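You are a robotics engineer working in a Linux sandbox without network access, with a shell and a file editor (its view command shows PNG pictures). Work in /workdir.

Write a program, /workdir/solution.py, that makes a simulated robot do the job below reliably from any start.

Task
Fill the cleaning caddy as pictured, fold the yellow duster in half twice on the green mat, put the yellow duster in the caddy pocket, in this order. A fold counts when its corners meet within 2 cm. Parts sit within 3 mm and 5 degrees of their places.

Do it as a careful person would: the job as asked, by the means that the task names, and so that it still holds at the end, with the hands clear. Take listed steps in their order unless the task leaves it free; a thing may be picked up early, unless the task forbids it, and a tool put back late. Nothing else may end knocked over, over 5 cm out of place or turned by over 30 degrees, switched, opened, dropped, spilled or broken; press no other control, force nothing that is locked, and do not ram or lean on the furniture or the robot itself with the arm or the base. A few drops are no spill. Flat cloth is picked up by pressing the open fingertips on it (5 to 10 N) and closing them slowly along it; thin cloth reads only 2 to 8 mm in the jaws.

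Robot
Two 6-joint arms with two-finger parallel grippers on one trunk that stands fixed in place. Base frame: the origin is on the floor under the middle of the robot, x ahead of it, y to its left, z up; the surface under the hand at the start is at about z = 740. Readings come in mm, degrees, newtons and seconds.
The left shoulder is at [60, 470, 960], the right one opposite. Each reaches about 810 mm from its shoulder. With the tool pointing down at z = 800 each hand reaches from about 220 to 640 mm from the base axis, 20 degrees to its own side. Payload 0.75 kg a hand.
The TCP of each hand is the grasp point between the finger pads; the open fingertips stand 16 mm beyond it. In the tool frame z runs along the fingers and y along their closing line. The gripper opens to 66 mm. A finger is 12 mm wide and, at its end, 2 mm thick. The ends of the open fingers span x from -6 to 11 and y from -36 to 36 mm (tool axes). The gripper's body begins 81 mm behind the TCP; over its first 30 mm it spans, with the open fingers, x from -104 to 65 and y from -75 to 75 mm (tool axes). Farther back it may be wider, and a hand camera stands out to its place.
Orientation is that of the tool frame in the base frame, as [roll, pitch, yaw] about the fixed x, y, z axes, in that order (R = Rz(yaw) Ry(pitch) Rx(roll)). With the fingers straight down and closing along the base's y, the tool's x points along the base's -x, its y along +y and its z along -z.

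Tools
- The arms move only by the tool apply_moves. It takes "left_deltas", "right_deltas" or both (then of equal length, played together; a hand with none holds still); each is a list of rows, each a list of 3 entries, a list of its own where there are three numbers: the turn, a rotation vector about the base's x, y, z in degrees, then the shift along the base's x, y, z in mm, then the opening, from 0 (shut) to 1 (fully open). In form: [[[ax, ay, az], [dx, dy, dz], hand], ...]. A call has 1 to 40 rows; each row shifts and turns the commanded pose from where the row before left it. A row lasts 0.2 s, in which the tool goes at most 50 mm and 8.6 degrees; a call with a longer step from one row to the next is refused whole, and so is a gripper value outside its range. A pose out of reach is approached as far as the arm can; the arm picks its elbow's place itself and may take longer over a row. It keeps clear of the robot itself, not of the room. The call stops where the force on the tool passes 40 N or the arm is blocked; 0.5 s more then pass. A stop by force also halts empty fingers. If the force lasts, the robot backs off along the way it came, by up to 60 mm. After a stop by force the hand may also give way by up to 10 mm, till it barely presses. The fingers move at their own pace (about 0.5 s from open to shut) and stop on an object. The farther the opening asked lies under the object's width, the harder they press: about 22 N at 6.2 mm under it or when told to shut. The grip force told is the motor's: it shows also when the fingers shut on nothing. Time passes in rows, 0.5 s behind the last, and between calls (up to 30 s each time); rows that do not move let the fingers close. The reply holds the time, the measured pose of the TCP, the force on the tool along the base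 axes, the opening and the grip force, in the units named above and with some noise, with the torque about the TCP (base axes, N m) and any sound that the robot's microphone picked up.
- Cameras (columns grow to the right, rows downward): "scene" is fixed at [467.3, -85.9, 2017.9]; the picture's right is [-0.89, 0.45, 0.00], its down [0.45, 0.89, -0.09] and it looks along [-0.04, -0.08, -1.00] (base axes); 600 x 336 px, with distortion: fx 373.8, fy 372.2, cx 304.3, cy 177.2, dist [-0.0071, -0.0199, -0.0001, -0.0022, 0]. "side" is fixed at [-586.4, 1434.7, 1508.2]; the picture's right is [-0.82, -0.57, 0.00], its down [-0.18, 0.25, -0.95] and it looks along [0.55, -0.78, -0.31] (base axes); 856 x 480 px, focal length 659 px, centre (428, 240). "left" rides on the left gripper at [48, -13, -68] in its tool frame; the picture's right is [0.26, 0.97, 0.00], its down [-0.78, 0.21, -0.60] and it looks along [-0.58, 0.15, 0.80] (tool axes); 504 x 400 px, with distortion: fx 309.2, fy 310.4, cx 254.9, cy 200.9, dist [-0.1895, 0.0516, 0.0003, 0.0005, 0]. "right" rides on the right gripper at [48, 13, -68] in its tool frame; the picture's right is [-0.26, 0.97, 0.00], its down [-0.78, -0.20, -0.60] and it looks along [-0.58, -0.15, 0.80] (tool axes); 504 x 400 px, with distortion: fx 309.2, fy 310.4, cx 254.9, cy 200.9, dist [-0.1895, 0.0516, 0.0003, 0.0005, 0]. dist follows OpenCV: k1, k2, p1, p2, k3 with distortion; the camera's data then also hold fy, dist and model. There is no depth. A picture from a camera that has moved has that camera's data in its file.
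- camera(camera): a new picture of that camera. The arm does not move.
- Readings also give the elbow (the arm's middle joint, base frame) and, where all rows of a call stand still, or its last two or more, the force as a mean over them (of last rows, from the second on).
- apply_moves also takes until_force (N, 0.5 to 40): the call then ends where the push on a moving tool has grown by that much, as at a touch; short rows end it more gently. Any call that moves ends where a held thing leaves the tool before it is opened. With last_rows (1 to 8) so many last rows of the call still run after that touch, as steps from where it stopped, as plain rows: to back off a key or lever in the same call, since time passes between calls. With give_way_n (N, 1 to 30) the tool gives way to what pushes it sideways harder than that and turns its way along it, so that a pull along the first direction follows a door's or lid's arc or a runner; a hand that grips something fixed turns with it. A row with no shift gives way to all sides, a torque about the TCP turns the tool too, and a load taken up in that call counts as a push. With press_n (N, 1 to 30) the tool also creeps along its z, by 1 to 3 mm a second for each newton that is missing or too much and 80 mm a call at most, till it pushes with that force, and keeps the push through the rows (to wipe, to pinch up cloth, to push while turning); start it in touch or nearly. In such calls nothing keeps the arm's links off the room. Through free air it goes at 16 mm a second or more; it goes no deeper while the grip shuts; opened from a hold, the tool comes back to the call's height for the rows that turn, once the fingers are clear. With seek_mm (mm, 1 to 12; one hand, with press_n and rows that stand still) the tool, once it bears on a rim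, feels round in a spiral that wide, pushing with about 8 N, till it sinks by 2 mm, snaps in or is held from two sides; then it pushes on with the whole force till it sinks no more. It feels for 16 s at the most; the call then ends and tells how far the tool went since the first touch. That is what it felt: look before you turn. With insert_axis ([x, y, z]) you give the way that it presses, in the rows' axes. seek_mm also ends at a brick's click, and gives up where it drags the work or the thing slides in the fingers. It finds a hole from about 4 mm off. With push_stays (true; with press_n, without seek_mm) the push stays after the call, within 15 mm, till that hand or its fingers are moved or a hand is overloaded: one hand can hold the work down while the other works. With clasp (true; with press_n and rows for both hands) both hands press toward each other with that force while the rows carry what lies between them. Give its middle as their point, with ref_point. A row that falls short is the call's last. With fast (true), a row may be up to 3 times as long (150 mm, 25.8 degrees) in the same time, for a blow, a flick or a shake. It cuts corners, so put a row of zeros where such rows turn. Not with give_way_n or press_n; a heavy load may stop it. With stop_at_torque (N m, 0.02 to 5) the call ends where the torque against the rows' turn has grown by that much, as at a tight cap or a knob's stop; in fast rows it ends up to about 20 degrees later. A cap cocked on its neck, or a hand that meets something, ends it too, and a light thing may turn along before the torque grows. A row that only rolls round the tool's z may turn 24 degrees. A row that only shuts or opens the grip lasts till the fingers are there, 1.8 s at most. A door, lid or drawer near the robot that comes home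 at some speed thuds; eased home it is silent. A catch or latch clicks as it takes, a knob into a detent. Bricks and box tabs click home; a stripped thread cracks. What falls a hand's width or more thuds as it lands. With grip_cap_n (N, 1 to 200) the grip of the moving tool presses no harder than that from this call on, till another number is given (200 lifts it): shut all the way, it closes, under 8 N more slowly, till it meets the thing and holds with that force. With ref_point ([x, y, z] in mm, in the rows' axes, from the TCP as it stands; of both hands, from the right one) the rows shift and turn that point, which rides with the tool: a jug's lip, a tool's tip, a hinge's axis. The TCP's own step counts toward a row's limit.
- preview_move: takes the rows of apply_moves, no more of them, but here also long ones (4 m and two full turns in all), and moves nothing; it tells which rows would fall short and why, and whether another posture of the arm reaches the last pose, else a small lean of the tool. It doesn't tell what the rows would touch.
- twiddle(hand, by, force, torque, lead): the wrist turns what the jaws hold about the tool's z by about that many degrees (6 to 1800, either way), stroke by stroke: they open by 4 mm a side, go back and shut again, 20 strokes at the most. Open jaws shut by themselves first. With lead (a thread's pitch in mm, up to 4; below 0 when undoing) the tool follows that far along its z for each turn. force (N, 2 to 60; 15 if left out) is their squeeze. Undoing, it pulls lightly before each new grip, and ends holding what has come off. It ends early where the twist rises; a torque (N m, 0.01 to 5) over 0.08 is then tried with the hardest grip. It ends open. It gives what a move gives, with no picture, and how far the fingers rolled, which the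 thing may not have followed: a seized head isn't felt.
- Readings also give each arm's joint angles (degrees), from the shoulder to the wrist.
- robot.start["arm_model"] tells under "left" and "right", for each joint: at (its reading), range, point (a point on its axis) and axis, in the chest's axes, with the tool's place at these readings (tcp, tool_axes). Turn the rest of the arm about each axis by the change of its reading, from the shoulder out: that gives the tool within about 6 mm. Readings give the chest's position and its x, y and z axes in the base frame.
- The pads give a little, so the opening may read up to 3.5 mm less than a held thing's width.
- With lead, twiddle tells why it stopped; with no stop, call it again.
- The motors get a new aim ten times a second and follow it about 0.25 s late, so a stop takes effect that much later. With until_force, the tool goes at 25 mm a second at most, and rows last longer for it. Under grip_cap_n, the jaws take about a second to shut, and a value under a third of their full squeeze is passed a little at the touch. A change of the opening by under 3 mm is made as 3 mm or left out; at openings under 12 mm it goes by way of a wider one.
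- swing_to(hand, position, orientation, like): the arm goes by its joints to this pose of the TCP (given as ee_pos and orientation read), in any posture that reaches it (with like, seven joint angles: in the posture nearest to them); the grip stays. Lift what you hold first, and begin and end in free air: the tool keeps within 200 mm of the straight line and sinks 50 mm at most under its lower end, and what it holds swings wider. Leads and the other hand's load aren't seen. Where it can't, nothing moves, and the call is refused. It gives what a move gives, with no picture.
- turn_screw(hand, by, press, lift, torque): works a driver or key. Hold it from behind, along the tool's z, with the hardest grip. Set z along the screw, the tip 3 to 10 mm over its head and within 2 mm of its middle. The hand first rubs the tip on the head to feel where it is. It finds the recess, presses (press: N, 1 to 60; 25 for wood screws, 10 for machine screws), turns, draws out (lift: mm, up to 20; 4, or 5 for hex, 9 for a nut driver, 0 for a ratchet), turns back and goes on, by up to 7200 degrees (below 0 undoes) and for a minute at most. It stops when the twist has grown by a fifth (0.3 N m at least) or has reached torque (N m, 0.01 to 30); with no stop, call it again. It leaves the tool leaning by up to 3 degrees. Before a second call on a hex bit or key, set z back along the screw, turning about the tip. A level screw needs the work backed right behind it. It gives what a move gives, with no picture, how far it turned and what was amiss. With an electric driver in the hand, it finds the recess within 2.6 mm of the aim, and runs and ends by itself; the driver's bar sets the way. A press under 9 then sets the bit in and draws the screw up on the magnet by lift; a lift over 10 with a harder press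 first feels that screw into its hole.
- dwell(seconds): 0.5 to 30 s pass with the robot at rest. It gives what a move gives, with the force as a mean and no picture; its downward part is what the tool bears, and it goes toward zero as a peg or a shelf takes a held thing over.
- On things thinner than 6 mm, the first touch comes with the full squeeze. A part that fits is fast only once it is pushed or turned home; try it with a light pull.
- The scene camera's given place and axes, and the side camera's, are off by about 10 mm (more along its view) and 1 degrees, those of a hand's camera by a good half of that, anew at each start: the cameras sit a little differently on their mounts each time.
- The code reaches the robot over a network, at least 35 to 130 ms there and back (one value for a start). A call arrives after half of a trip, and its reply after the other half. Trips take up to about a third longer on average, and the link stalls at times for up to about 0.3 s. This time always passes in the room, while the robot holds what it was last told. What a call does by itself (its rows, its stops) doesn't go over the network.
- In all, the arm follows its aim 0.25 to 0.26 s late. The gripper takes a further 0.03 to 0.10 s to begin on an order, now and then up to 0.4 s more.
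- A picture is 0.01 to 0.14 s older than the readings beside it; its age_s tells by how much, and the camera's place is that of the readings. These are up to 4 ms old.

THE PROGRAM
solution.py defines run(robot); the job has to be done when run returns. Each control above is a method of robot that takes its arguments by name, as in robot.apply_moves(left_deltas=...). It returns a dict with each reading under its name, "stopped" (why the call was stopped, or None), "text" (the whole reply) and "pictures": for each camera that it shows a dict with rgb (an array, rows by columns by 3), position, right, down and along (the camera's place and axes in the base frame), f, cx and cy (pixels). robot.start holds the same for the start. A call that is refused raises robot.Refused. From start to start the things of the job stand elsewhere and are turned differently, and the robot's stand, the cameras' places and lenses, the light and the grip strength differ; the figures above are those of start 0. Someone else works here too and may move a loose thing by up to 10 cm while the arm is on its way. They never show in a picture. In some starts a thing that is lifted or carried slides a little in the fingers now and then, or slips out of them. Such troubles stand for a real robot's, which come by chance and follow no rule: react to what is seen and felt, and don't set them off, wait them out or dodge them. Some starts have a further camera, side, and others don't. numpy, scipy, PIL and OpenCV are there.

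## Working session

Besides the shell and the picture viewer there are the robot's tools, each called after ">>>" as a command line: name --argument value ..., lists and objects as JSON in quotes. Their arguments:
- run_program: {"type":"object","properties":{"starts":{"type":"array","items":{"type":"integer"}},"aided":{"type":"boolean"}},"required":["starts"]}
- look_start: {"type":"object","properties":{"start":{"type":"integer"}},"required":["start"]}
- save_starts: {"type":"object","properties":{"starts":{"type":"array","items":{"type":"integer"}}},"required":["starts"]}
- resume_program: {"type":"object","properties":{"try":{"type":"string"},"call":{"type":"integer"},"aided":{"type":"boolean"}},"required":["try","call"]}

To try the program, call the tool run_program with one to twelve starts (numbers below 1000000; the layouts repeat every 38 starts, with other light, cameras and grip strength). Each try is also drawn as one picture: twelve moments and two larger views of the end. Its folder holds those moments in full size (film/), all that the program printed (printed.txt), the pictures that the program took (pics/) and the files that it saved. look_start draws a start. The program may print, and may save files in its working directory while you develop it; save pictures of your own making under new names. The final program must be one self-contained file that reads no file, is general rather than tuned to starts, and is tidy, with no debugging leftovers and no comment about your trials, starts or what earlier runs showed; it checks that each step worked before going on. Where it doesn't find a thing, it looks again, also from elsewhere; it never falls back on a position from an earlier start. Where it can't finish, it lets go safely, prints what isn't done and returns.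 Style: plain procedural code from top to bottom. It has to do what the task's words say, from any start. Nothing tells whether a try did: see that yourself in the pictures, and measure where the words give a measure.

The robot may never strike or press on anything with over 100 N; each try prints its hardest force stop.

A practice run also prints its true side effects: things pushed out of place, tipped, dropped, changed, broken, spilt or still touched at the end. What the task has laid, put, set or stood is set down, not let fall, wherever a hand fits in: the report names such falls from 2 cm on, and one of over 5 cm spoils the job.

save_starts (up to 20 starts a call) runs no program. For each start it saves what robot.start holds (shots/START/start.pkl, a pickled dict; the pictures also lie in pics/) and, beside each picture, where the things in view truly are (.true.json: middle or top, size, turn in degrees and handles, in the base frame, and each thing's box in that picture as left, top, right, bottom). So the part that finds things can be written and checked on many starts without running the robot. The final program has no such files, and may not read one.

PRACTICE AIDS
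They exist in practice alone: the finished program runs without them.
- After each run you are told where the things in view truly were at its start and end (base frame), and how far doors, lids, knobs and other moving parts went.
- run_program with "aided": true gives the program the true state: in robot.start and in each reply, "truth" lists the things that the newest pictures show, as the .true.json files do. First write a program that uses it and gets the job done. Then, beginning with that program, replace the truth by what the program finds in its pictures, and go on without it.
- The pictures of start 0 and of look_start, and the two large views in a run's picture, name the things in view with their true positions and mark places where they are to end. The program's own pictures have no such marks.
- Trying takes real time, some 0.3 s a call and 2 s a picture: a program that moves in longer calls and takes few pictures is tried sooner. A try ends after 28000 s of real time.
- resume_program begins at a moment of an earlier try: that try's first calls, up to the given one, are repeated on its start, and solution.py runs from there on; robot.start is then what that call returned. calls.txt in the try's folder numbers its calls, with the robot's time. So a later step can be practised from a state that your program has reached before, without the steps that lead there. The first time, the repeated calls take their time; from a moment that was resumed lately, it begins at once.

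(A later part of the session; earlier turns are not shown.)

View /workdir/v/a.png

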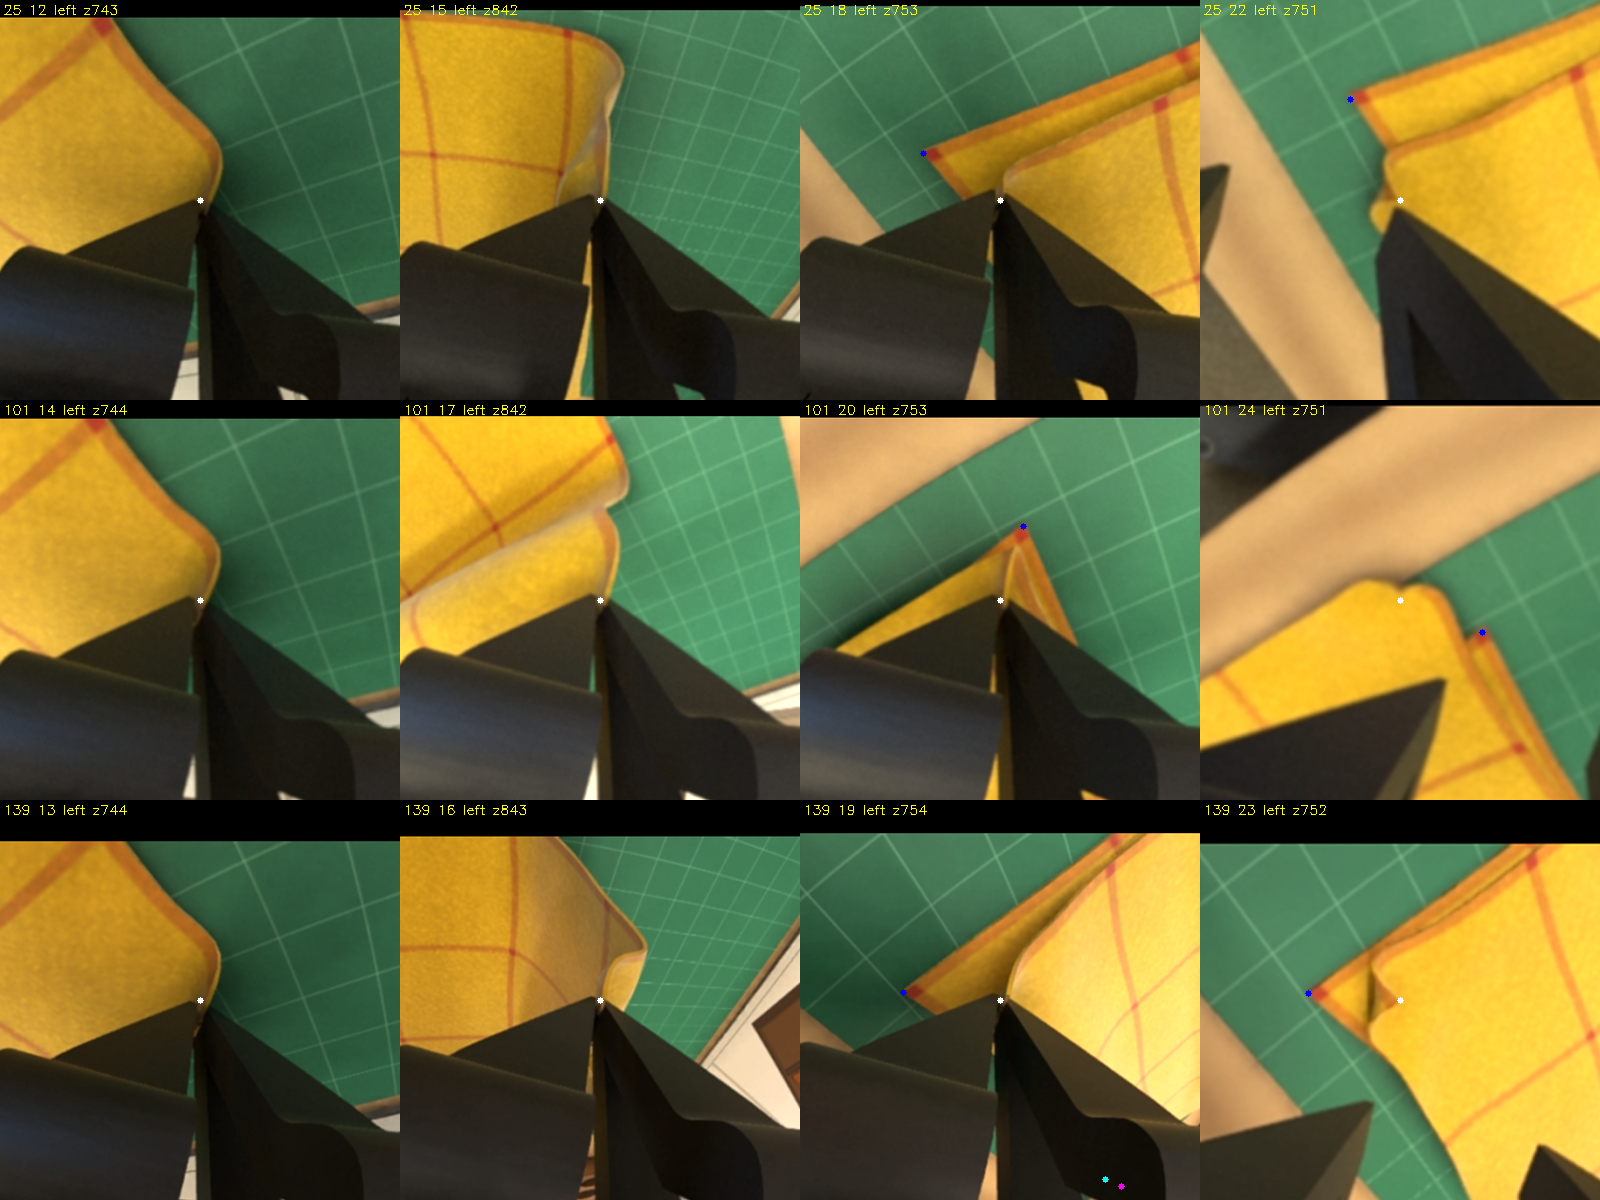

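View /workdir/v/b.png

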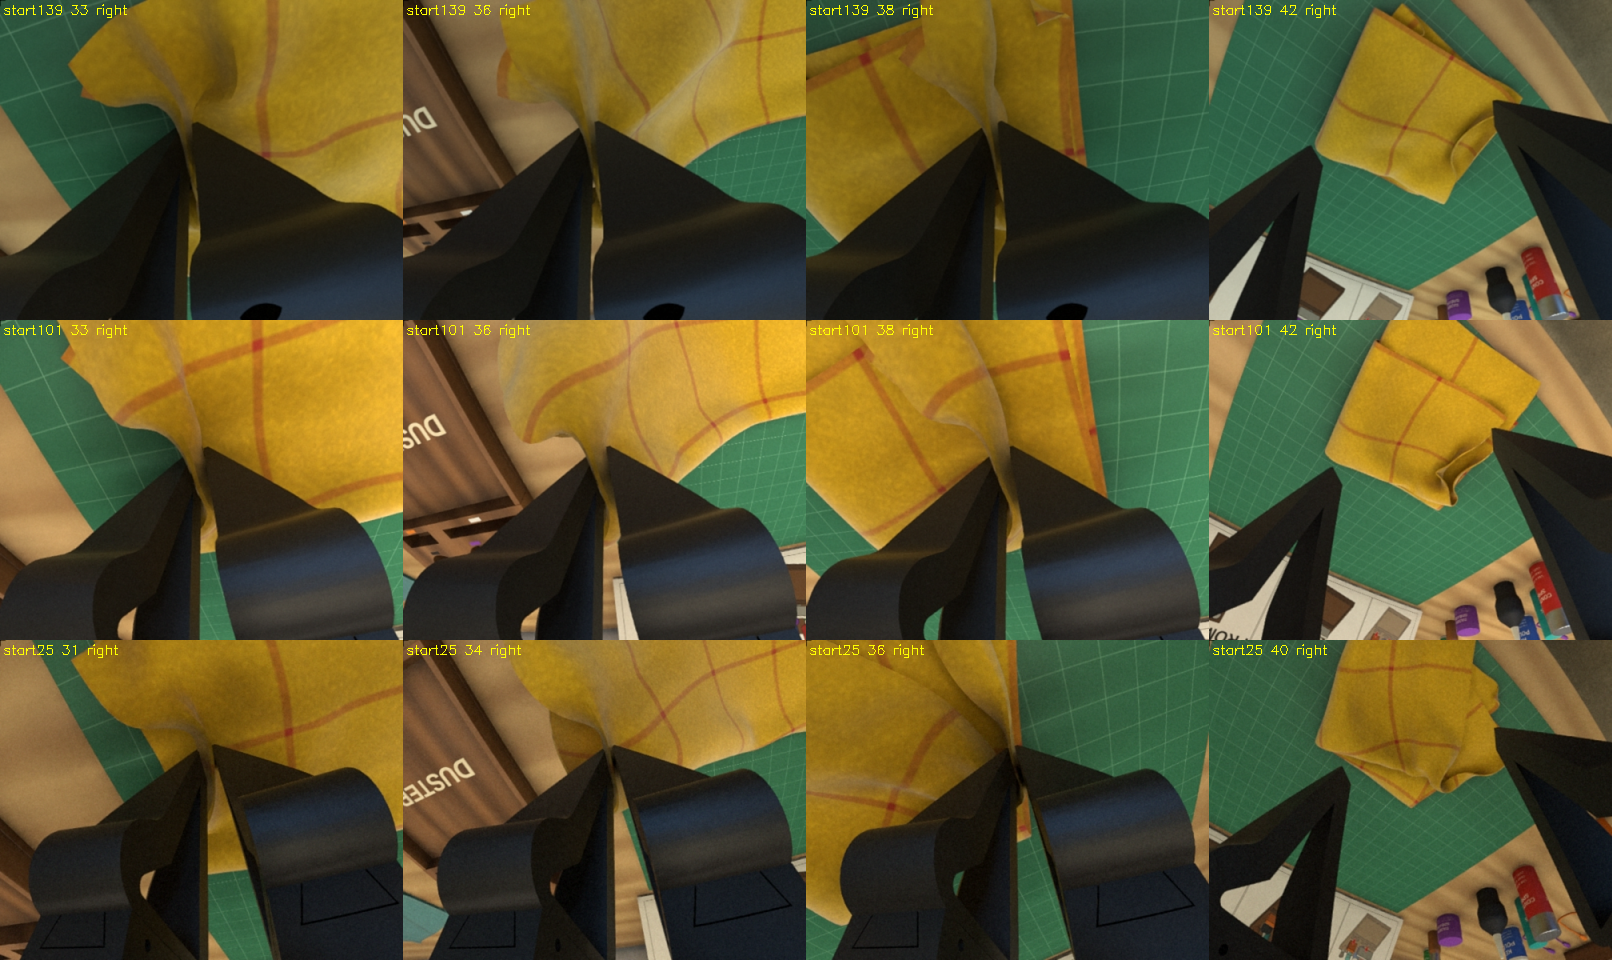

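```bash
cd /workdir && ls && wc -l src/*.py && cat build.sh && cat src/p1_base.py
```

```text
__pycache__
an2.py
b1.py
b2.py
b3.py
b4.py
build.sh
cad.py
cadgeo.pkl
dev.py
e1.py
e2.py
e3.py
e4.py
e5.py
ed.py
errfit.py
head.py
kin.py
mkhold.py
mont.py
pics
plot.py
poses0.pkl
poses41.pkl
poses49.pkl
poses66.pkl
poses97.pkl
runs
sheet.py
shots
solution.py
src
start0
t1.py
t_31.py
t_b.py
t_bl.py
t_bx.py
t_cad.py
t_cad2.py
t_cal.py
t_cal2.py
t_cl.py
t_col.py
t_col2.py
t_ctl.py
t_drift.py
t_ev.py
t_far.py
t_hand.py
t_hold.py
t_hv.py
t_k.py
t_lead.py
t_leaf.py
t_m.py
t_model.py
t_off.py
t_part.py
t_plan.py
t_prof.py
t_prof2.py
t_prof3.py
t_q.py
t_reach.py
t_s.py
t_tip.py
t_tr.py
t_v.py
t_z.py
v
vis.py
  346 src/p1_base.py
  131 src/p2_calib.py
  138 src/p3_room.py
  269 src/p4_parts.py
   81 src/p5_caddy.py
  123 src/p6_plan.py
  184 src/p7_find.py
  363 src/p8_handle.py
   65 src/p9_cloth.py
  126 src/x_log.py
 1826 total
#!/bin/bash
# build.sh eN.py : experiment build;  build.sh : final build
cd /workdir
if [ -n "$1" ]; then cat src/p*.py src/x_log.py "$@" > solution.py; else cat src/p*.py > solution.py; fi
python3 -m py_compile solution.py && wc -l solution.py
"""Fill the cleaning caddy, fold the duster twice and lay it in the caddy's pocket.

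Lengths are in mm and angles in degrees. A pose is a position and a rotation matrix in the base frame.
"""
from functools import cache

import cv2
import numpy as np
from scipy.spatial import cKDTree
from scipy.spatial.transform import Rotation

# ---------------------------------------------------------------- the robot

HANDS = ('left', 'right')
SHOULDER = {'left': np.array([60., 470., 960.]), 'right': np.array([60., -470., 960.])}
SENSE = {'left': -1, 'right': 1}
UPPER_ARM, FOREARM, WRIST_TO_TCP = np.array([59.55, 0., 300.]), 300., 199.7
JOINT_LOW = np.array([-150., -45., 22., -100., 6., -168.])
JOINT_HIGH = np.array([150., 71.5, 165., 100., 120., 168.])
CAMERA_AT = {'left': np.array([47.3, -12.6, -67.]), 'right': np.array([47.5, 12.6, -68.6])}
CAMERA_TURN = {'left': [-31.155, -23.985, 72.43], 'right': [-25.677, -33.36, 100.8]}
FULL_OPENING = 66.
# The likely size of an arm's errors: its joints (6), its camera's place and turn (3 + 3), its foot's place and lean (3 + 2).
ERROR_SPREAD = np.array([1., .4, .4, 2.5, 1.5, 2.5, 4, 4, 4, .35, .35, .1, 3.5, 3.5, 1.2, .3, .3])
UP = np.array([0., 0., 1.])
TABLE = 740.


class Trouble(Exception):
    """A step did not work."""


# ---------------------------------------------------------------- geometry

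def rot_z(angle):
    c, s = np.cos(np.radians(angle)), np.sin(np.radians(angle))
    return np.array([[c, -s, 0.], [s, c, 0.], [0., 0., 1.]])


def rot_y(angle):
    c, s = np.cos(np.radians(angle)), np.sin(np.radians(angle))
    return np.array([[c, 0., s], [0., 1., 0.], [-s, 0., c]])


def turn(vector):
    return Rotation.from_rotvec(vector, degrees=True).as_matrix()


def turn_of(R):
    return Rotation.from_matrix(R).as_rotvec(degrees=True)


def norm(v):
    return np.sqrt(np.einsum('...i,...i', v, v))


def unit(v):
    return v / np.maximum(norm(v), 1e-9)[..., None]


def heading(v):
    return np.degrees(np.arctan2(v[1], v[0]))


def wrap(angle, period=360.):
    return (angle + period / 2) % period - period / 2


def at_height(p, z):
    return np.array([p[0], p[1], z])


def compose(outer, inner):
    return outer[0] + outer[1] @ inner[0], outer[1] @ inner[1]


def invert(frame):
    return -frame[0] @ frame[1], frame[1].T


def refine(misfit, x, prior, spread, tolerance, noise):
    """One Gauss-Newton step on x; misfits well beyond the tolerance count for little."""
    now = misfit(x)
    slopes = np.array([(misfit(x + step) - now) * 1e3 for step in np.diag(spread) / 1e3]).reshape(len(x), -1)
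    weighted = slopes / (1 + (now / tolerance) ** 2) / noise ** 2
    return x - spread * np.linalg.solve(weighted @ slopes.T + np.eye(len(x)), weighted @ now + (x - prior) / spread)


def tool_frame(towards, tilt=0., roll=0.):
    """Fingers down, leaning by tilt to point towards a heading; with no roll they close across that heading."""
    return rot_z(towards) @ rot_y(180 - tilt) @ rot_z(roll)


def forward(hand, q):
    """The tool's pose at these joint angles."""
    s = SENSE[hand]
    R = rot_z(s * q[0]) @ rot_y(q[1])
    p = SHOULDER[hand] + R @ UPPER_ARM
    R = R @ rot_y(q[2])
    p = p + R[:, 2] * FOREARM
    R = R @ rot_z(s * q[3]) @ rot_y(q[4]) @ rot_z(s * q[5])
    return p + R[:, 2] * WRIST_TO_TCP, R


def inverse(hand, p, R):
    """The joint angles, elbow up, for a pose of the tool; the arm is stretched towards a pose out of reach."""
    s = SENSE[hand]
    w = p - R[:, 2] * WRIST_TO_TCP - SHOULDER[hand]
    upper, crank = norm(UPPER_ARM), np.arctan2(UPPER_ARM[0], UPPER_ARM[2])
    bend = np.arccos(np.clip((w @ w - upper ** 2 - FOREARM ** 2) / (2 * upper * FOREARM), -1, 1))
    lean = np.arctan2(norm(w[:2]), w[2]) - np.arctan2(FOREARM * np.sin(bend), upper + FOREARM * np.cos(bend))
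    M = (rot_z(heading(w)) @ rot_y(np.degrees(lean + bend))).T @ R
    return np.degrees([s * np.arctan2(w[1], w[0]), lean - crank, bend + crank, s * np.arctan2(M[1, 2], M[0, 2]),
                       np.arccos(np.clip(M[2, 2], -1, 1)), s * np.arctan2(M[2, 1], -M[2, 0])])


def joint_room(hand, p, R):
    """By how many degrees the joints stay inside their comfortable range at this pose; below 0 if they don't."""
    q = inverse(hand, p, R)
    return min(np.min(q - JOINT_LOW), np.min(JOINT_HIGH - q))


# ---------------------------------------------------------------- moving

def note_readings(bot, reply):
    for hand in HANDS:
        R = Rotation.from_euler('xyz', reply[hand + '_orientation'], degrees=True).as_matrix()
        bot[hand].update(read=inverse(hand, np.array(reply[hand + '_ee_pos']), R), gap=reply[hand + '_opening'],
                         squeeze=reply[hand + '_grip_force'], force=np.array(reply[hand + '_wrist_force']))
    bot['stopped'] = reply['stopped']


def wake(robot):
    """The program's picture of the robot: for each arm its readings, its last command and its calibration."""
    bot = {'robot': robot, 'gains': {}}
    for hand in HANDS:
        bot[hand] = {'errors': 0 * ERROR_SPREAD, 'grip': 1., 'holds': None, 'load': (), 'width': 0.}
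    note_readings(bot, robot.start)
    for hand in HANDS:
        anchor(bot, hand)
    return bot


def friction_leads(q):
    """How far each joint's command leads its reading while it turns backward and forward; the shoulder's load adds to it."""
    upper, fore, tool = np.sin(np.radians([q[1] + 11, q[1] + q[2], q[1] + q[2] + q[4]]))
    return np.array([[-.14, -.35 - 1.35 * upper - .7 * fore - .15 * tool, -.8, -.1, -.2, -.15],
                     [.14, -.05 - .35 * upper - .1 * tool, -.1, .1, .22, .15]])


def anchor(bot, hand):
    """Rows only shift the command, so set it outright, to where the hand is now."""
    arm = bot[hand]
    arm['aim'] = arm['read'] + friction_leads(arm['read']).mean(0)
    p, R = forward(hand, arm['aim'])
    angles = Rotation.from_matrix(R).as_euler('xyz', degrees=True)
    try:
        note_readings(bot, bot['robot'].swing_to(hand=hand, position=p.tolist(), orientation=angles.tolist(),
                                                 like=np.insert(arm['read'], 2, 0).tolist()))
    except bot['robot'].Refused:
        arm['aim'] = arm['read']


def true_pose(hand, read, errors):
    p, R = forward(hand, read + errors[:6])
    lean = turn([*errors[15:], 0])
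    return SHOULDER[hand] + errors[12:15] + lean @ (p - SHOULDER[hand]), lean @ R


def reading_for(hand, p, R, errors):
    lean = turn([*errors[15:], 0])
    return inverse(hand, SHOULDER[hand] + (p - SHOULDER[hand] - errors[12:15]) @ lean, lean.T @ R) - errors[:6]


def pose(bot, hand):
    return true_pose(hand, bot[hand]['read'], bot[hand]['errors'])


def joints(bot, hand):
    """The joint angles that would put a faultless arm's tool where this one's is."""
    return inverse(hand, *pose(bot, hand))


def steps(count):
    """Fractions of a way that start and end gently."""
    t = np.arange(1, count + 1) / count
    return t - .6 * np.sin(2 * np.pi * t) / (2 * np.pi)


def line(hand, start, end, pace=25.):
    """Joint angles, one set a row, along the straight way between two poses."""
    (p, R), (p_end, R_end) = start, end
    spin = turn_of(R_end @ R.T)
    count = int(max(1, np.ceil(max(norm(p_end - p) / pace, norm(spin) / 5))))
    return [inverse(hand, p + (p_end - p) * t, turn(spin * t) @ R) for t in steps(count)]


def arc(hand, q, q_end, pace=28.):
    """Joint angles, one set a row, turning all joints evenly."""
    poses = [forward(hand, q + (q_end - q) * t) for t in np.linspace(0, 1, 7)]
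    length = sum(norm(b[0] - a[0]) for a, b in zip(poses, poses[1:]))
    angle = sum(norm(turn_of(b[1] @ a[1].T)) for a, b in zip(poses, poses[1:]))
    return [q + (q_end - q) * t for t in steps(int(max(1, np.ceil(max(length / pace, angle / 12)))))]


def aims_for(hand, arm, path):
    """The commands that make the soft, sticking joints follow a path."""
    at, aim, aims = arm['read'].copy(), arm['aim'].copy(), []
    for q in path:
        wanted = reading_for(hand, *forward(hand, q), arm['errors'])
        moves, leads = np.abs(wanted - at) > .04, friction_leads(wanted)
        aim[moves] = (wanted + np.where(wanted > at, leads[1], leads[0]))[moves]
        at[moves] = wanted[moves]
        aims.append(aim.copy())
    return aims


def row_between(hand, q, q_next, grip):
    (p, R), (p_next, R_next) = forward(hand, q), forward(hand, q_next)
    return [turn_of(R_next @ R.T).tolist(), (p_next - p).tolist(), float(grip)]


def astray(arm):
    """Whether an arm's joints are farther from their command than friction and a touch explain."""
    lead, leads = arm['aim'] - arm['read'], friction_leads(arm['read'])
    return np.max(np.maximum(lead - leads[1], leads[0] - lead) / [1, 1, 1, 2, 2, 2]) > 3


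def play(bot, aims, grips=None):
    """Send lists of commanded joint angles, and of openings, to one or both arms."""
    count = max(len(a) for a in aims.values())
    rows, last = {hand: [] for hand in aims}, {hand: bot[hand]['aim'] for hand in aims}
    for i in range(count):
        goal = {hand: aims[hand][min(i, len(aims[hand]) - 1)] for hand in aims}
        whole = [row_between(hand, last[hand], goal[hand], 0) for hand in aims]
        parts = int(max(1, np.ceil(max(max(norm(spin) / 8, norm(shift) / 46) for spin, shift, _ in whole))))
        for hand in aims:
            if grips and hand in grips:
                bot[hand]['grip'] = grips[hand][min(i, len(grips[hand]) - 1)]
            between = np.linspace(last[hand], goal[hand], parts + 1)
            rows[hand] += [row_between(hand, a, b, bot[hand]['grip']) for a, b in zip(between, between[1:])]
        last = goal
    for hand in aims:
        bot[hand]['aim'] = last[hand]
    for first in range(0, len(rows[hand]), 40):
        deltas = {hand + '_deltas': rows[hand][first:first + 40] for hand in aims}
        note_readings(bot, bot['robot'].apply_moves(**deltas))
        if bot['stopped']:
            break
    reason = bot['stopped'] or any(astray(bot[hand]) for hand in aims) and 'an arm fell short of its goal'
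    if reason:
        for hand in aims:
            anchor(bot, hand)
        raise Trouble(reason)


def follow(bot, paths, grips=None):
    """Lead one or both arms along paths of joint angles."""
    play(bot, {hand: aims_for(hand, bot[hand], paths[hand]) for hand in paths}, grips)


def move(bot, hand, p, R, pace=25.):
    follow(bot, {hand: line(hand, pose(bot, hand), (p, R), pace)})


def settle(bot, hand, p, R, within, tries=3):
    """Nudge the joints until the tool is truly at this pose."""
    arm = bot[hand]
    for _ in range(tries):
        if norm(pose(bot, hand)[0] - p) < within:
            return
        off = reading_for(hand, p, R, arm['errors']) - arm['read']
        lead, leads = arm['aim'] - arm['read'], friction_leads(arm['read'])
        lead = np.where(off > 0, np.maximum(lead, leads[1] - .1), np.minimum(lead, leads[0] + .1))
        play(bot, {hand: [np.where(np.abs(off) > [.05, .05, .08, .12, .12, .3], arm['read'] + off + lead, arm['aim'])]})


def set_grip(bot, hand, gap, rows=1):
    grips = np.linspace(bot[hand]['grip'], np.clip(gap / FULL_OPENING, 0, 1), rows + 1)[1:]
    play(bot, {hand: [bot[hand]['aim']] * rows}, {hand: grips})


# ---------------------------------------------------------------- seeing

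def camera_pose(hand, read, errors):
    p, R = true_pose(hand, read, errors)
    return p + R @ (CAMERA_AT[hand] + errors[6:9]), R @ turn(errors[9:12]) @ turn(CAMERA_TURN[hand])


def place_camera(view, errors):
    p, R = true_pose(view['camera'], view['read'], errors)
    view['p'], view['R'] = camera_pose(view['camera'], view['read'], errors)
    view['mount'] = ((view['p'] - p) @ R, R.T @ view['R'])


def view_of(bot, camera, picture):
    axes = np.array([picture['right'], picture['down'], picture['along']], float).T
    rgb = cv2.GaussianBlur(picture['rgb'].astype(np.float32), (0, 0), .7) * bot['gains'].get(camera, 1)
    view = {'camera': camera, 'rgb': rgb,
            'p': np.array(picture['position'], float), 'R': Rotation.from_matrix(axes).as_matrix(),
            'f': np.array([picture['f'], picture.get('fy', picture['f'])]),
            'c': np.array([picture['cx'], picture['cy']]), 'dist': np.array(picture.get('dist', np.zeros(5)), float)}
    if camera in HANDS:
        R = view['R'] @ turn(CAMERA_TURN[camera]).T
        view['read'] = inverse(camera, view['p'] - R @ CAMERA_AT[camera], R)
        view['gap'] = bot[camera]['gap']
        place_camera(view, bot[camera]['errors'])
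    elif camera in bot:
        view['p'], view['R'] = bot[camera]
    return view


def look(bot, camera):
    return view_of(bot, camera, bot['robot'].camera(camera=camera)['pictures'][camera])


def project(view, points):
    """Pixels of points in the base frame; points far outside the view land far outside the picture."""
    local = (points - view['p']) @ view['R']
    x, y = (local[..., i] / np.maximum(local[..., 2], 1e-3) for i in (0, 1))
    r2 = np.minimum(x * x + y * y, 2.5)
    k1, k2, p1, p2, k3 = view['dist']
    gain = 1 + r2 * (k1 + r2 * (k2 + r2 * k3))
    bent = np.stack([x * gain + 2 * p1 * x * y + p2 * (r2 + 2 * x * x),
                     y * gain + 2 * p2 * x * y + p1 * (r2 + 2 * y * y)], -1)
    return np.clip(bent * view['f'] + view['c'], -1e4, 1e4)


def rays(view, pixels):
    """Directions of pixels in the camera's axes."""
    K = np.array([[view['f'][0], 0, view['c'][0]], [0, view['f'][1], view['c'][1]], [0, 0, 1]])
    flat = cv2.undistortPointsIter(np.asarray(pixels, float).reshape(-1, 1, 2), K, view['dist'], None, None,
                                   (cv2.TERM_CRITERIA_COUNT, 20, 0))[:, 0]
    return np.c_[flat, np.ones(len(flat))]


def on_level(p, directions, z):
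    return p + directions * ((z - p[2]) / np.minimum(directions[..., 2], -1e-3))[..., None]


def sample(image, pixels, outside=0.):
    """Values of an image at pixels of any shape."""
    flat = pixels.reshape(-1, 2).astype(np.float32)
    padded = np.concatenate([flat, np.zeros((-len(flat) % 1024, 2), np.float32)]).reshape(-1, 1024, 2)
    values = cv2.remap(image, padded, None, cv2.INTER_LINEAR, borderValue=(outside,) * 4)
    return values.reshape((-1,) + image.shape[2:])[:len(flat)].reshape(pixels.shape[:-1] + image.shape[2:])
```

```bash
cd /workdir && cat src/p9_cloth.py && cat src/e5.py 2>/dev/null || cat e5.py; cat src/x_log.py
```

```text
# ---------------------------------------------------------------- handling the duster

JOINT_GIVE = np.array([.45, .28, .2, .2, .1, .2])  # degrees for each N m
PRESS = 6.5


def fingertip(R):
    """The middle between the fingertips' lowest points, in the tool frame."""
    return np.array([2.5 + 6 * np.clip(-4 * R[2, 0], -1, 1), 0, 16])


def touching(point, R):
    return point - R @ fingertip(R), R


def tip_of(bot, hand):
    p, R = pose(bot, hand)
    return p + R @ fingertip(R)


def cloth_poses(bot, hand, point, across, gap):
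    """Poses, the best first, with both fingertips level at a point and closing along a direction."""
    found = []
    for towards in heading(across) + np.array([-90, 90]):
        for tilt in range(-20, 52, 3):
            tool = touching(point, tool_frame(towards, tilt))
            room, free = joint_room(hand, *tool), clearance(hand, tool[0] + 12 * UP, tool[1], gap, obstacles(bot))
            if room > 2 and free > 3:
                found.append((abs(tilt) / 10 + 20 / room + 10 / free + (inverse(hand, *tool)[5] / 120) ** 2, tool))
    return [tool for _, tool in sorted(found, key=lambda option: option[0])]


def pressing_aim(bot, hand, p, R, force):
    """The command with which a hand at this pose bears straight down with a force."""
    q = reading_for(hand, p, R, bot[hand]['errors'])
    heights = [compose(forward(hand, q + step), (fingertip(R), R))[0][2] for step in np.vstack([np.eye(6), np.zeros(6)]) / 100]
    torques = force * np.degrees(heights[6] - np.array(heights[:6])) / 10
    leads = friction_leads(q)
    return q + np.where(np.arange(6) == 1, leads[1], leads.mean(0)) + JOINT_GIVE * torques


def pinch(bot, tools, inward, gaps, force=PRESS):
    """Press the open fingertips on the cloth at these poses and close them, the inner one staying where it is."""
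    follow(bot, {hand: line(hand, pose(bot, hand), (p + 4 * UP, R), 8) for hand, (p, R) in tools.items()})
    for hand, (p, R) in tools.items():
        settle(bot, hand, p + 4 * UP, R, 1.5)
    stages = [(0, 0), (0, .3), (0, .6), (0, 1), (0, 1), (0, 1)] + [(t, 1) for t in np.linspace(0, 1, 8)[1:]] + [(2, 1)] * 2 + [(2, .4), (2, 0)]
    openings = {hand: [gaps[hand] + (14 - gaps[hand]) * closed if closed <= 1 else 0 for closed, _ in stages] for hand in tools}
    aims = {hand: [pressing_aim(bot, hand, p + inward[hand] * (gaps[hand] - gap) / 2, R, share * force)
                   for gap, (_, share) in zip(openings[hand], stages)] for hand, (p, R) in tools.items()}
    play(bot, {hand: aims[hand][:6] for hand in tools})  # DEV
    tell(bot, 'pressed')  # DEV
    play(bot, {hand: aims[hand][6:] for hand in tools}, {hand: np.array(openings[hand][6:]) / FULL_OPENING for hand in tools})


def along_curve(points, count):
    """So many points on a rounded line through these, at a pace that starts and ends gently."""
    points = np.array(points, float)
    for _ in range(3):
        points = np.vstack([points[0], np.stack([.75 * points[:-1] + .25 * points[1:], .25 * points[:-1] + .75 * points[1:]], 1)
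                           .reshape(-1, points.shape[1]), points[-1]])
    lengths = np.r_[0, np.cumsum(norm(np.diff(points, axis=0)))]
    return np.array([np.interp(steps(count) * lengths[-1], lengths, column) for column in points.T]).T
STARTS = [25, 63, 101, 139, 6, 44, 82, 120, 24, 62, 100, 138]
#            out, gap, yaw, lean, sweep
VARIANTS = [(6, 28, 90, 0, 0), (6, 28, 45, 0, 0), (6, 28, 0, 0, 0), (6, 28, 90, 30, 0), (6, 28, 45, 30, 0), (6, 28, 90, 0, 35),
            (6, 28, 45, 0, 35), (8, 38, 90, 30, 0), (8, 38, 45, 0, 0), (8, 38, 90, 0, 40), (5, 22, 90, 0, 0), (5, 22, 45, 30, 0)]
#          share from the open corner, out, gap, lean
SECOND = [(.5, 8, 36, 0), (.35, 8, 36, 0), (.5, 8, 50, 0), (.35, 8, 50, 0), (.5, 8, 36, 25), (.35, 8, 36, 25),
          (.2, 8, 36, 0), (.2, 8, 36, 25), (.5, 6, 28, 0), (.35, 6, 28, 0), (.5, -8, 36, 0), (.35, 8, 36, 0)]


def carry_path(hand, a, Ra, b, Rb, shape, count, t0=.15, t1=.75):
    pts = along_curve([a + (b - a) * [s, s, 0] + [0, 0, z] for s, z in shape] + [b], count)
    return [inverse(hand, *touching(p, turn(turn_of(Rb @ Ra.T) * np.clip((i / count - t0) / (t1 - t0), 0, 1)) @ Ra)) for i, p in enumerate(pts)]


def experiment(bot):
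    quick_bearings(bot)
    TAG[0] = 'yellow duster'
    out, gap, yaw, lean, sweep = VARIANTS[STARTS.index(START)]
    say('variant', out, gap, yaw, lean, sweep)
    look(bot, 'scene')
    C0 = true_corners(bot)
    mid = C0.mean(0)
    ends = {'left': (3, 0), 'right': (2, 1)}
    outward = [unit(at_height(c - mid, 0)) for c in C0]
    tools = {h: cloth_poses(bot, h, at_height(C0[a] + outward[a] * (out - gap / 2), CLOTH_TOP - 1), outward[a], gap)[0] for h, (a, b) in ends.items()}
    for h in HANDS:
        travel(bot, h, raised(h, *tools[h], tools[h][0][2] + 40), obstacles(bot), gap=gap)
    pinch(bot, tools, {h: -outward[a] for h, (a, b) in ends.items()}, {h: gap for h in HANDS})
    tell(bot, 'closed')
    for h in HANDS:
        look(bot, h)
    C = true_corners(bot)
    inner = gap - out
    paths = {}
    for h, (a, b) in ends.items():
        R = pose(bot, h)[1]
        Rb = turn(np.cross(UP, outward[b]) * lean) @ tool_frame(heading(R[:, 1]) - 90 + SENSE[h] * yaw)
        goal = at_height(C[b] - outward[b] * inner * .8, 754)
        paths[h] = carry_path(h, tip_of(bot, h), R, goal, Rb, [(0, 0), (.04, 55), (.28, 112), (.45, 100), (.88, 14)], 36)
    say('room', [min(joint_room(h, *forward(h, q)) for q in paths[h]).round() for h in HANDS])
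    follow(bot, {h: paths[h][:18] for h in HANDS})
    tell(bot, 'apex')
    for h in HANDS:
        look(bot, h)
    follow(bot, {h: paths[h][18:] + paths[h][-1:] * 2 for h in HANDS})
    tell(bot, 'there')
    for h in HANDS:
        look(bot, h)
    follow(bot, {h: paths[h][-1:] * 2 for h in HANDS}, {h: [.25, .25 if sweep else .4] for h in HANDS})
    if sweep:
        follow(bot, {h: line(h, pose(bot, h), (pose(bot, h)[0] + outward[b] * sweep - 2 * UP, pose(bot, h)[1]), 5) for h, (a, b) in ends.items()})
    tell(bot, 'opened')
    follow(bot, {h: line(h, pose(bot, h), (pose(bot, h)[0] + 70 * UP + outward[b] * 30, pose(bot, h)[1]), 8) for h, (a, b) in ends.items()})
    tell(bot, 'up')
    for h in HANDS:
        look(bot, h)
    C = true_corners(bot)
    say('RESULT', (C[3] - C[0]).round(), (C[2] - C[1]).round(), 'base moved', (C[0] - C0[0]).round(), (C[1] - C0[1]).round())
    park(bot, ['left'], obstacles(bot))
    target = at_height(C.mean(0), CLOTH_TOP) + [60, 0, 0]
    inspect(bot, 'right', target, facing('right', target), 300, obstacles(bot))

    TAG[0] = 'yellow duster 2'
    share, out, gap, lean = SECOND[STARTS.index(START)]
    say('second', share, out, gap, lean)
    v = unit(at_height(C[0] - C[1], 0))
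    u = np.cross(v, UP)
    edge = C[1] + u * 138 * share + v * min(0, (C[2] - C[1]) @ v)
    tool = cloth_poses(bot, 'right', at_height(edge - v * (out - gap / 2), CLOTH_TOP), v, gap)[0]
    travel(bot, 'right', raised('right', *tool, tool[0][2] + 40), obstacles(bot), gap=gap)
    pinch(bot, {'right': tool}, {'right': v}, {'right': gap})
    tell(bot, 'closed2')
    look(bot, 'right')
    a, R = tip_of(bot, 'right'), pose(bot, 'right')[1]
    drag = max(0, C[0][1] - 30)
    apex = at_height(C[0] + u * 138 * share - v * (drag + 183), 850)
    Rb = tool_frame(heading(R[:, 1]) - 90)
    move(bot, 'right', *touching(a + 40 * UP, R), 8)
    move(bot, 'right', *touching(apex, Rb), 8)
    tell(bot, 'apex2')
    look(bot, 'right')
    C = true_corners(bot)
    goal = at_height(C[0] + u * 138 * share - v * (gap - out) * .8, 757)
    for lean in range(lean, -30, -5):
        Rl = turn(np.cross(UP, v) * lean) @ Rb
        if joint_room('right', *touching(goal, Rl)) > 2:
            break
    a = tip_of(bot, 'right')
    path = carry_path('right', a, Rb, goal, Rl, [(0, 0), (.2, -5), (.85, 764 - a[2])], 24)
    say('lean', lean, 'room', min(joint_room('right', *forward('right', q)) for q in path).round())
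    follow(bot, {'right': path + path[-1:] * 2})
    tell(bot, 'there2')
    look(bot, 'right')
    set_grip(bot, 'right', 30, 2)
    p, R = pose(bot, 'right')
    move(bot, 'right', *raised('right', p + v * 10, R, p[2] + 60), 8)
    tell(bot, 'up2')
    C = true_corners(bot)
    say('RESULT2', *[(c - C[0]).round() for c in C[1:]])
    target = at_height(C[0], CLOTH_TOP) + u * 70 - v * 70
    inspect(bot, 'right', target, facing('right', target), 230, obstacles(bot))


# ---- development harness (not part of the final program)
import pickle, traceback, time
LOG = []
TRUTH = {}
np.set_printoptions(precision=1, suppress=True, linewidth=200)


class Spy:
    def __init__(self, robot):
        self.robot, self.start, self.Refused, self.clock, self.n = robot, robot.start, robot.Refused, 0, 0
        TRUTH.update({t['name']: t for t in robot.start.get('truth', [])})

    def __getattr__(self, name):
        def call(**kw):
            r = getattr(self.robot, name)(**kw)
            self.n += 1
            for t in r.get('truth', []):
                o = TRUTH.get(t['name'])
                if o and 'centre' in t and t['name'] in (*PARTS, 'cleaning caddy', 'yellow duster') and BOT and t['name'] not in TAG[0]:
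                    if norm(np.subtract(t['centre'], o['centre'])) > 4:
                        say('!! MOVED', t['name'], o['centre'], t['centre'], t.get('tilt'), 'during', name, TAG[0])
            TRUTH.update({t['name']: t for t in r.get('truth', [])})
            self.clock = r.get('clock', self.clock)
            e = dict(call=name, n=self.n, kw=kw, reply={k: v for k, v in r.items() if k != 'text'}, clock=self.clock, tag=TAG[0])
            if BOT:
                e['bot'] = {h: {k: np.copy(v) for k, v in BOT[0][h].items() if k in ('aim', 'errors', 'gap', 'lead')} for h in HANDS}
                e['mat'] = BOT[0].get('mat')
                e['state'] = pickle.dumps({k: v for k, v in BOT[0].items() if k not in ('robot', 'ground')})
            LOG.append(e)
            return r
        return call


TAG, BOT, OFFSET = [''], [], [0]
import os
START = int(os.getcwd().split('start')[-1].split('_')[0]) if 'start' in os.getcwd() else -1


def say(*a):
    with open('say.txt', 'a') as f:
        print('[%d %.0fs]' % (BOT[0]['robot'].n, BOT[0]['robot'].clock), *a, file=f)


def run(robot):
    bot = wake(Spy(robot))
    BOT.append(bot)
    try:
        experiment(bot)
    except Exception:
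        say(traceback.format_exc())
        print(traceback.format_exc()[-400:])
    finally:
        pickle.dump({k: v for k, v in bot.items() if k != 'robot'}, open('bot.pkl', 'wb'))
        pickle.dump(LOG, open('log.pkl', 'wb'))


def truth_off(bot, name, p):
    if name not in TRUTH or 'green mat' not in TRUTH:
        return ''
    c = at_height(bot['mat'], 0) + rot_z(bot['mat'][2]) @ (np.array(TRUTH[name]['centre'], float) - at_height(TRUTH['green mat']['top'], 0))
    return 'TRUTH %s tilt %s' % (np.round((p - c)[:2], 1), TRUTH[name].get('tilt'))


def truth_of(name):
    t = TRUTH.get(name)
    return t and (t['centre'], t.get('tilt'), 'caddy', TRUTH['cleaning caddy']['centre'])


def load_state(bot, run, call):
    entry = [e for e in pickle.load(open(f'/workdir/runs/{run}/log.pkl', 'rb')) if e['n'] == call][0]
    old = pickle.load(open(f'/workdir/runs/{run}/bot.pkl', 'rb'))
    bot.update(pickle.loads(entry['state']))
    if 'ground' in old:
        bot['ground'] = old['ground']
    note_readings(bot, bot['robot'].start)
    bot['robot'].n = call


def cal_point(bot, c):
    return at_height(bot['mat'], 0) + rot_z(bot['mat'][2]) @ (np.array(c, float) - at_height(TRUTH['green mat']['top'], 0))


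def true_corners(bot):
    return np.array([cal_point(bot, c) for c in TRUTH['yellow duster']['own_corners']])


def quick_bearings(bot):
    """calibration (cached by start number); parts and caddy from the truth"""
    import glob
    bot.update({'leaflet': behind_mat(np.array([400., 0, 0])), 'parts': {}, 'filled': [], 'last seen': {}})
    park(bot, HANDS, unexplored(bot))
    scene = look(bot, 'scene')
    old = [pickle.load(open(f, 'rb')) for f in sorted(glob.glob(f'/workdir/runs/*_start{START}/bot.pkl')) if f.split('/')[3] >= '015']
    old = [o for o in old if 'ground' in o]
    if old:
        for k in ('mat', 'gains', 'scene', 'leaflet', 'ground'):
            bot[k] = old[0][k]
        for h in HANDS:
            bot[h]['errors'] = old[0][h]['errors']
    else:
        bot['mat'] = find_mat([scene])
        bot['leaflet'], views = behind_mat(bot['mat']), []
        TAG[0] = 'mat'
        for hand in HANDS:
            target = at_height(bot['mat'], MAT_TOP) + [-30, -SENSE[hand] * 50, 0]
            for p, R in most_varied(hand, viewpoints(hand, target, (300, 460), unexplored(bot), .75), 10):
                views.append(look_from(bot, hand, p, R, unexplored(bot)))
            park(bot, [hand], unexplored(bot))
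        balance_colours(bot, views + [scene])
        calibrate(bot, views, bot['mat'])
        align_scene_camera(bot, scene)
        find_ground(bot, scene)
        bot['leaflet'] = fit_leaflet(views + [scene], fit_leaflet([scene], behind_mat(bot['mat'])))
    k = TRUTH['cleaning caddy']
    bot['caddy'] = (cal_point(bot, k['centre']) + [0, 0, 13], rot_z(k['yaw'] + bot['mat'][2]))
    bot['parts'] = {n: (at_height(cal_point(bot, TRUTH[n]['centre']), TRUTH[n]['foot_top_z'][0]), rot_z(TRUTH[n]['yaw'] * ('size' in PARTS[n])))
                    for n in PARTS if n in TRUTH}


def tell(bot, what):
    C = true_corners(bot)
    f = lambda a: '(' + ' '.join('%.0f' % x for x in a) + ')'
    say(what, *[f(c) for c in C], 'top %.0f open %.2f' % (TRUTH['yellow duster']['top_z'], TRUTH['yellow duster']['lies_open']),
        *[h[0] + f(tip_of(bot, h)) + ' g%.1f F%.0f' % (bot[h]['gap'], bot[h]['force'][2]) for h in HANDS if tip_of(bot, h)[2] < 950])
```

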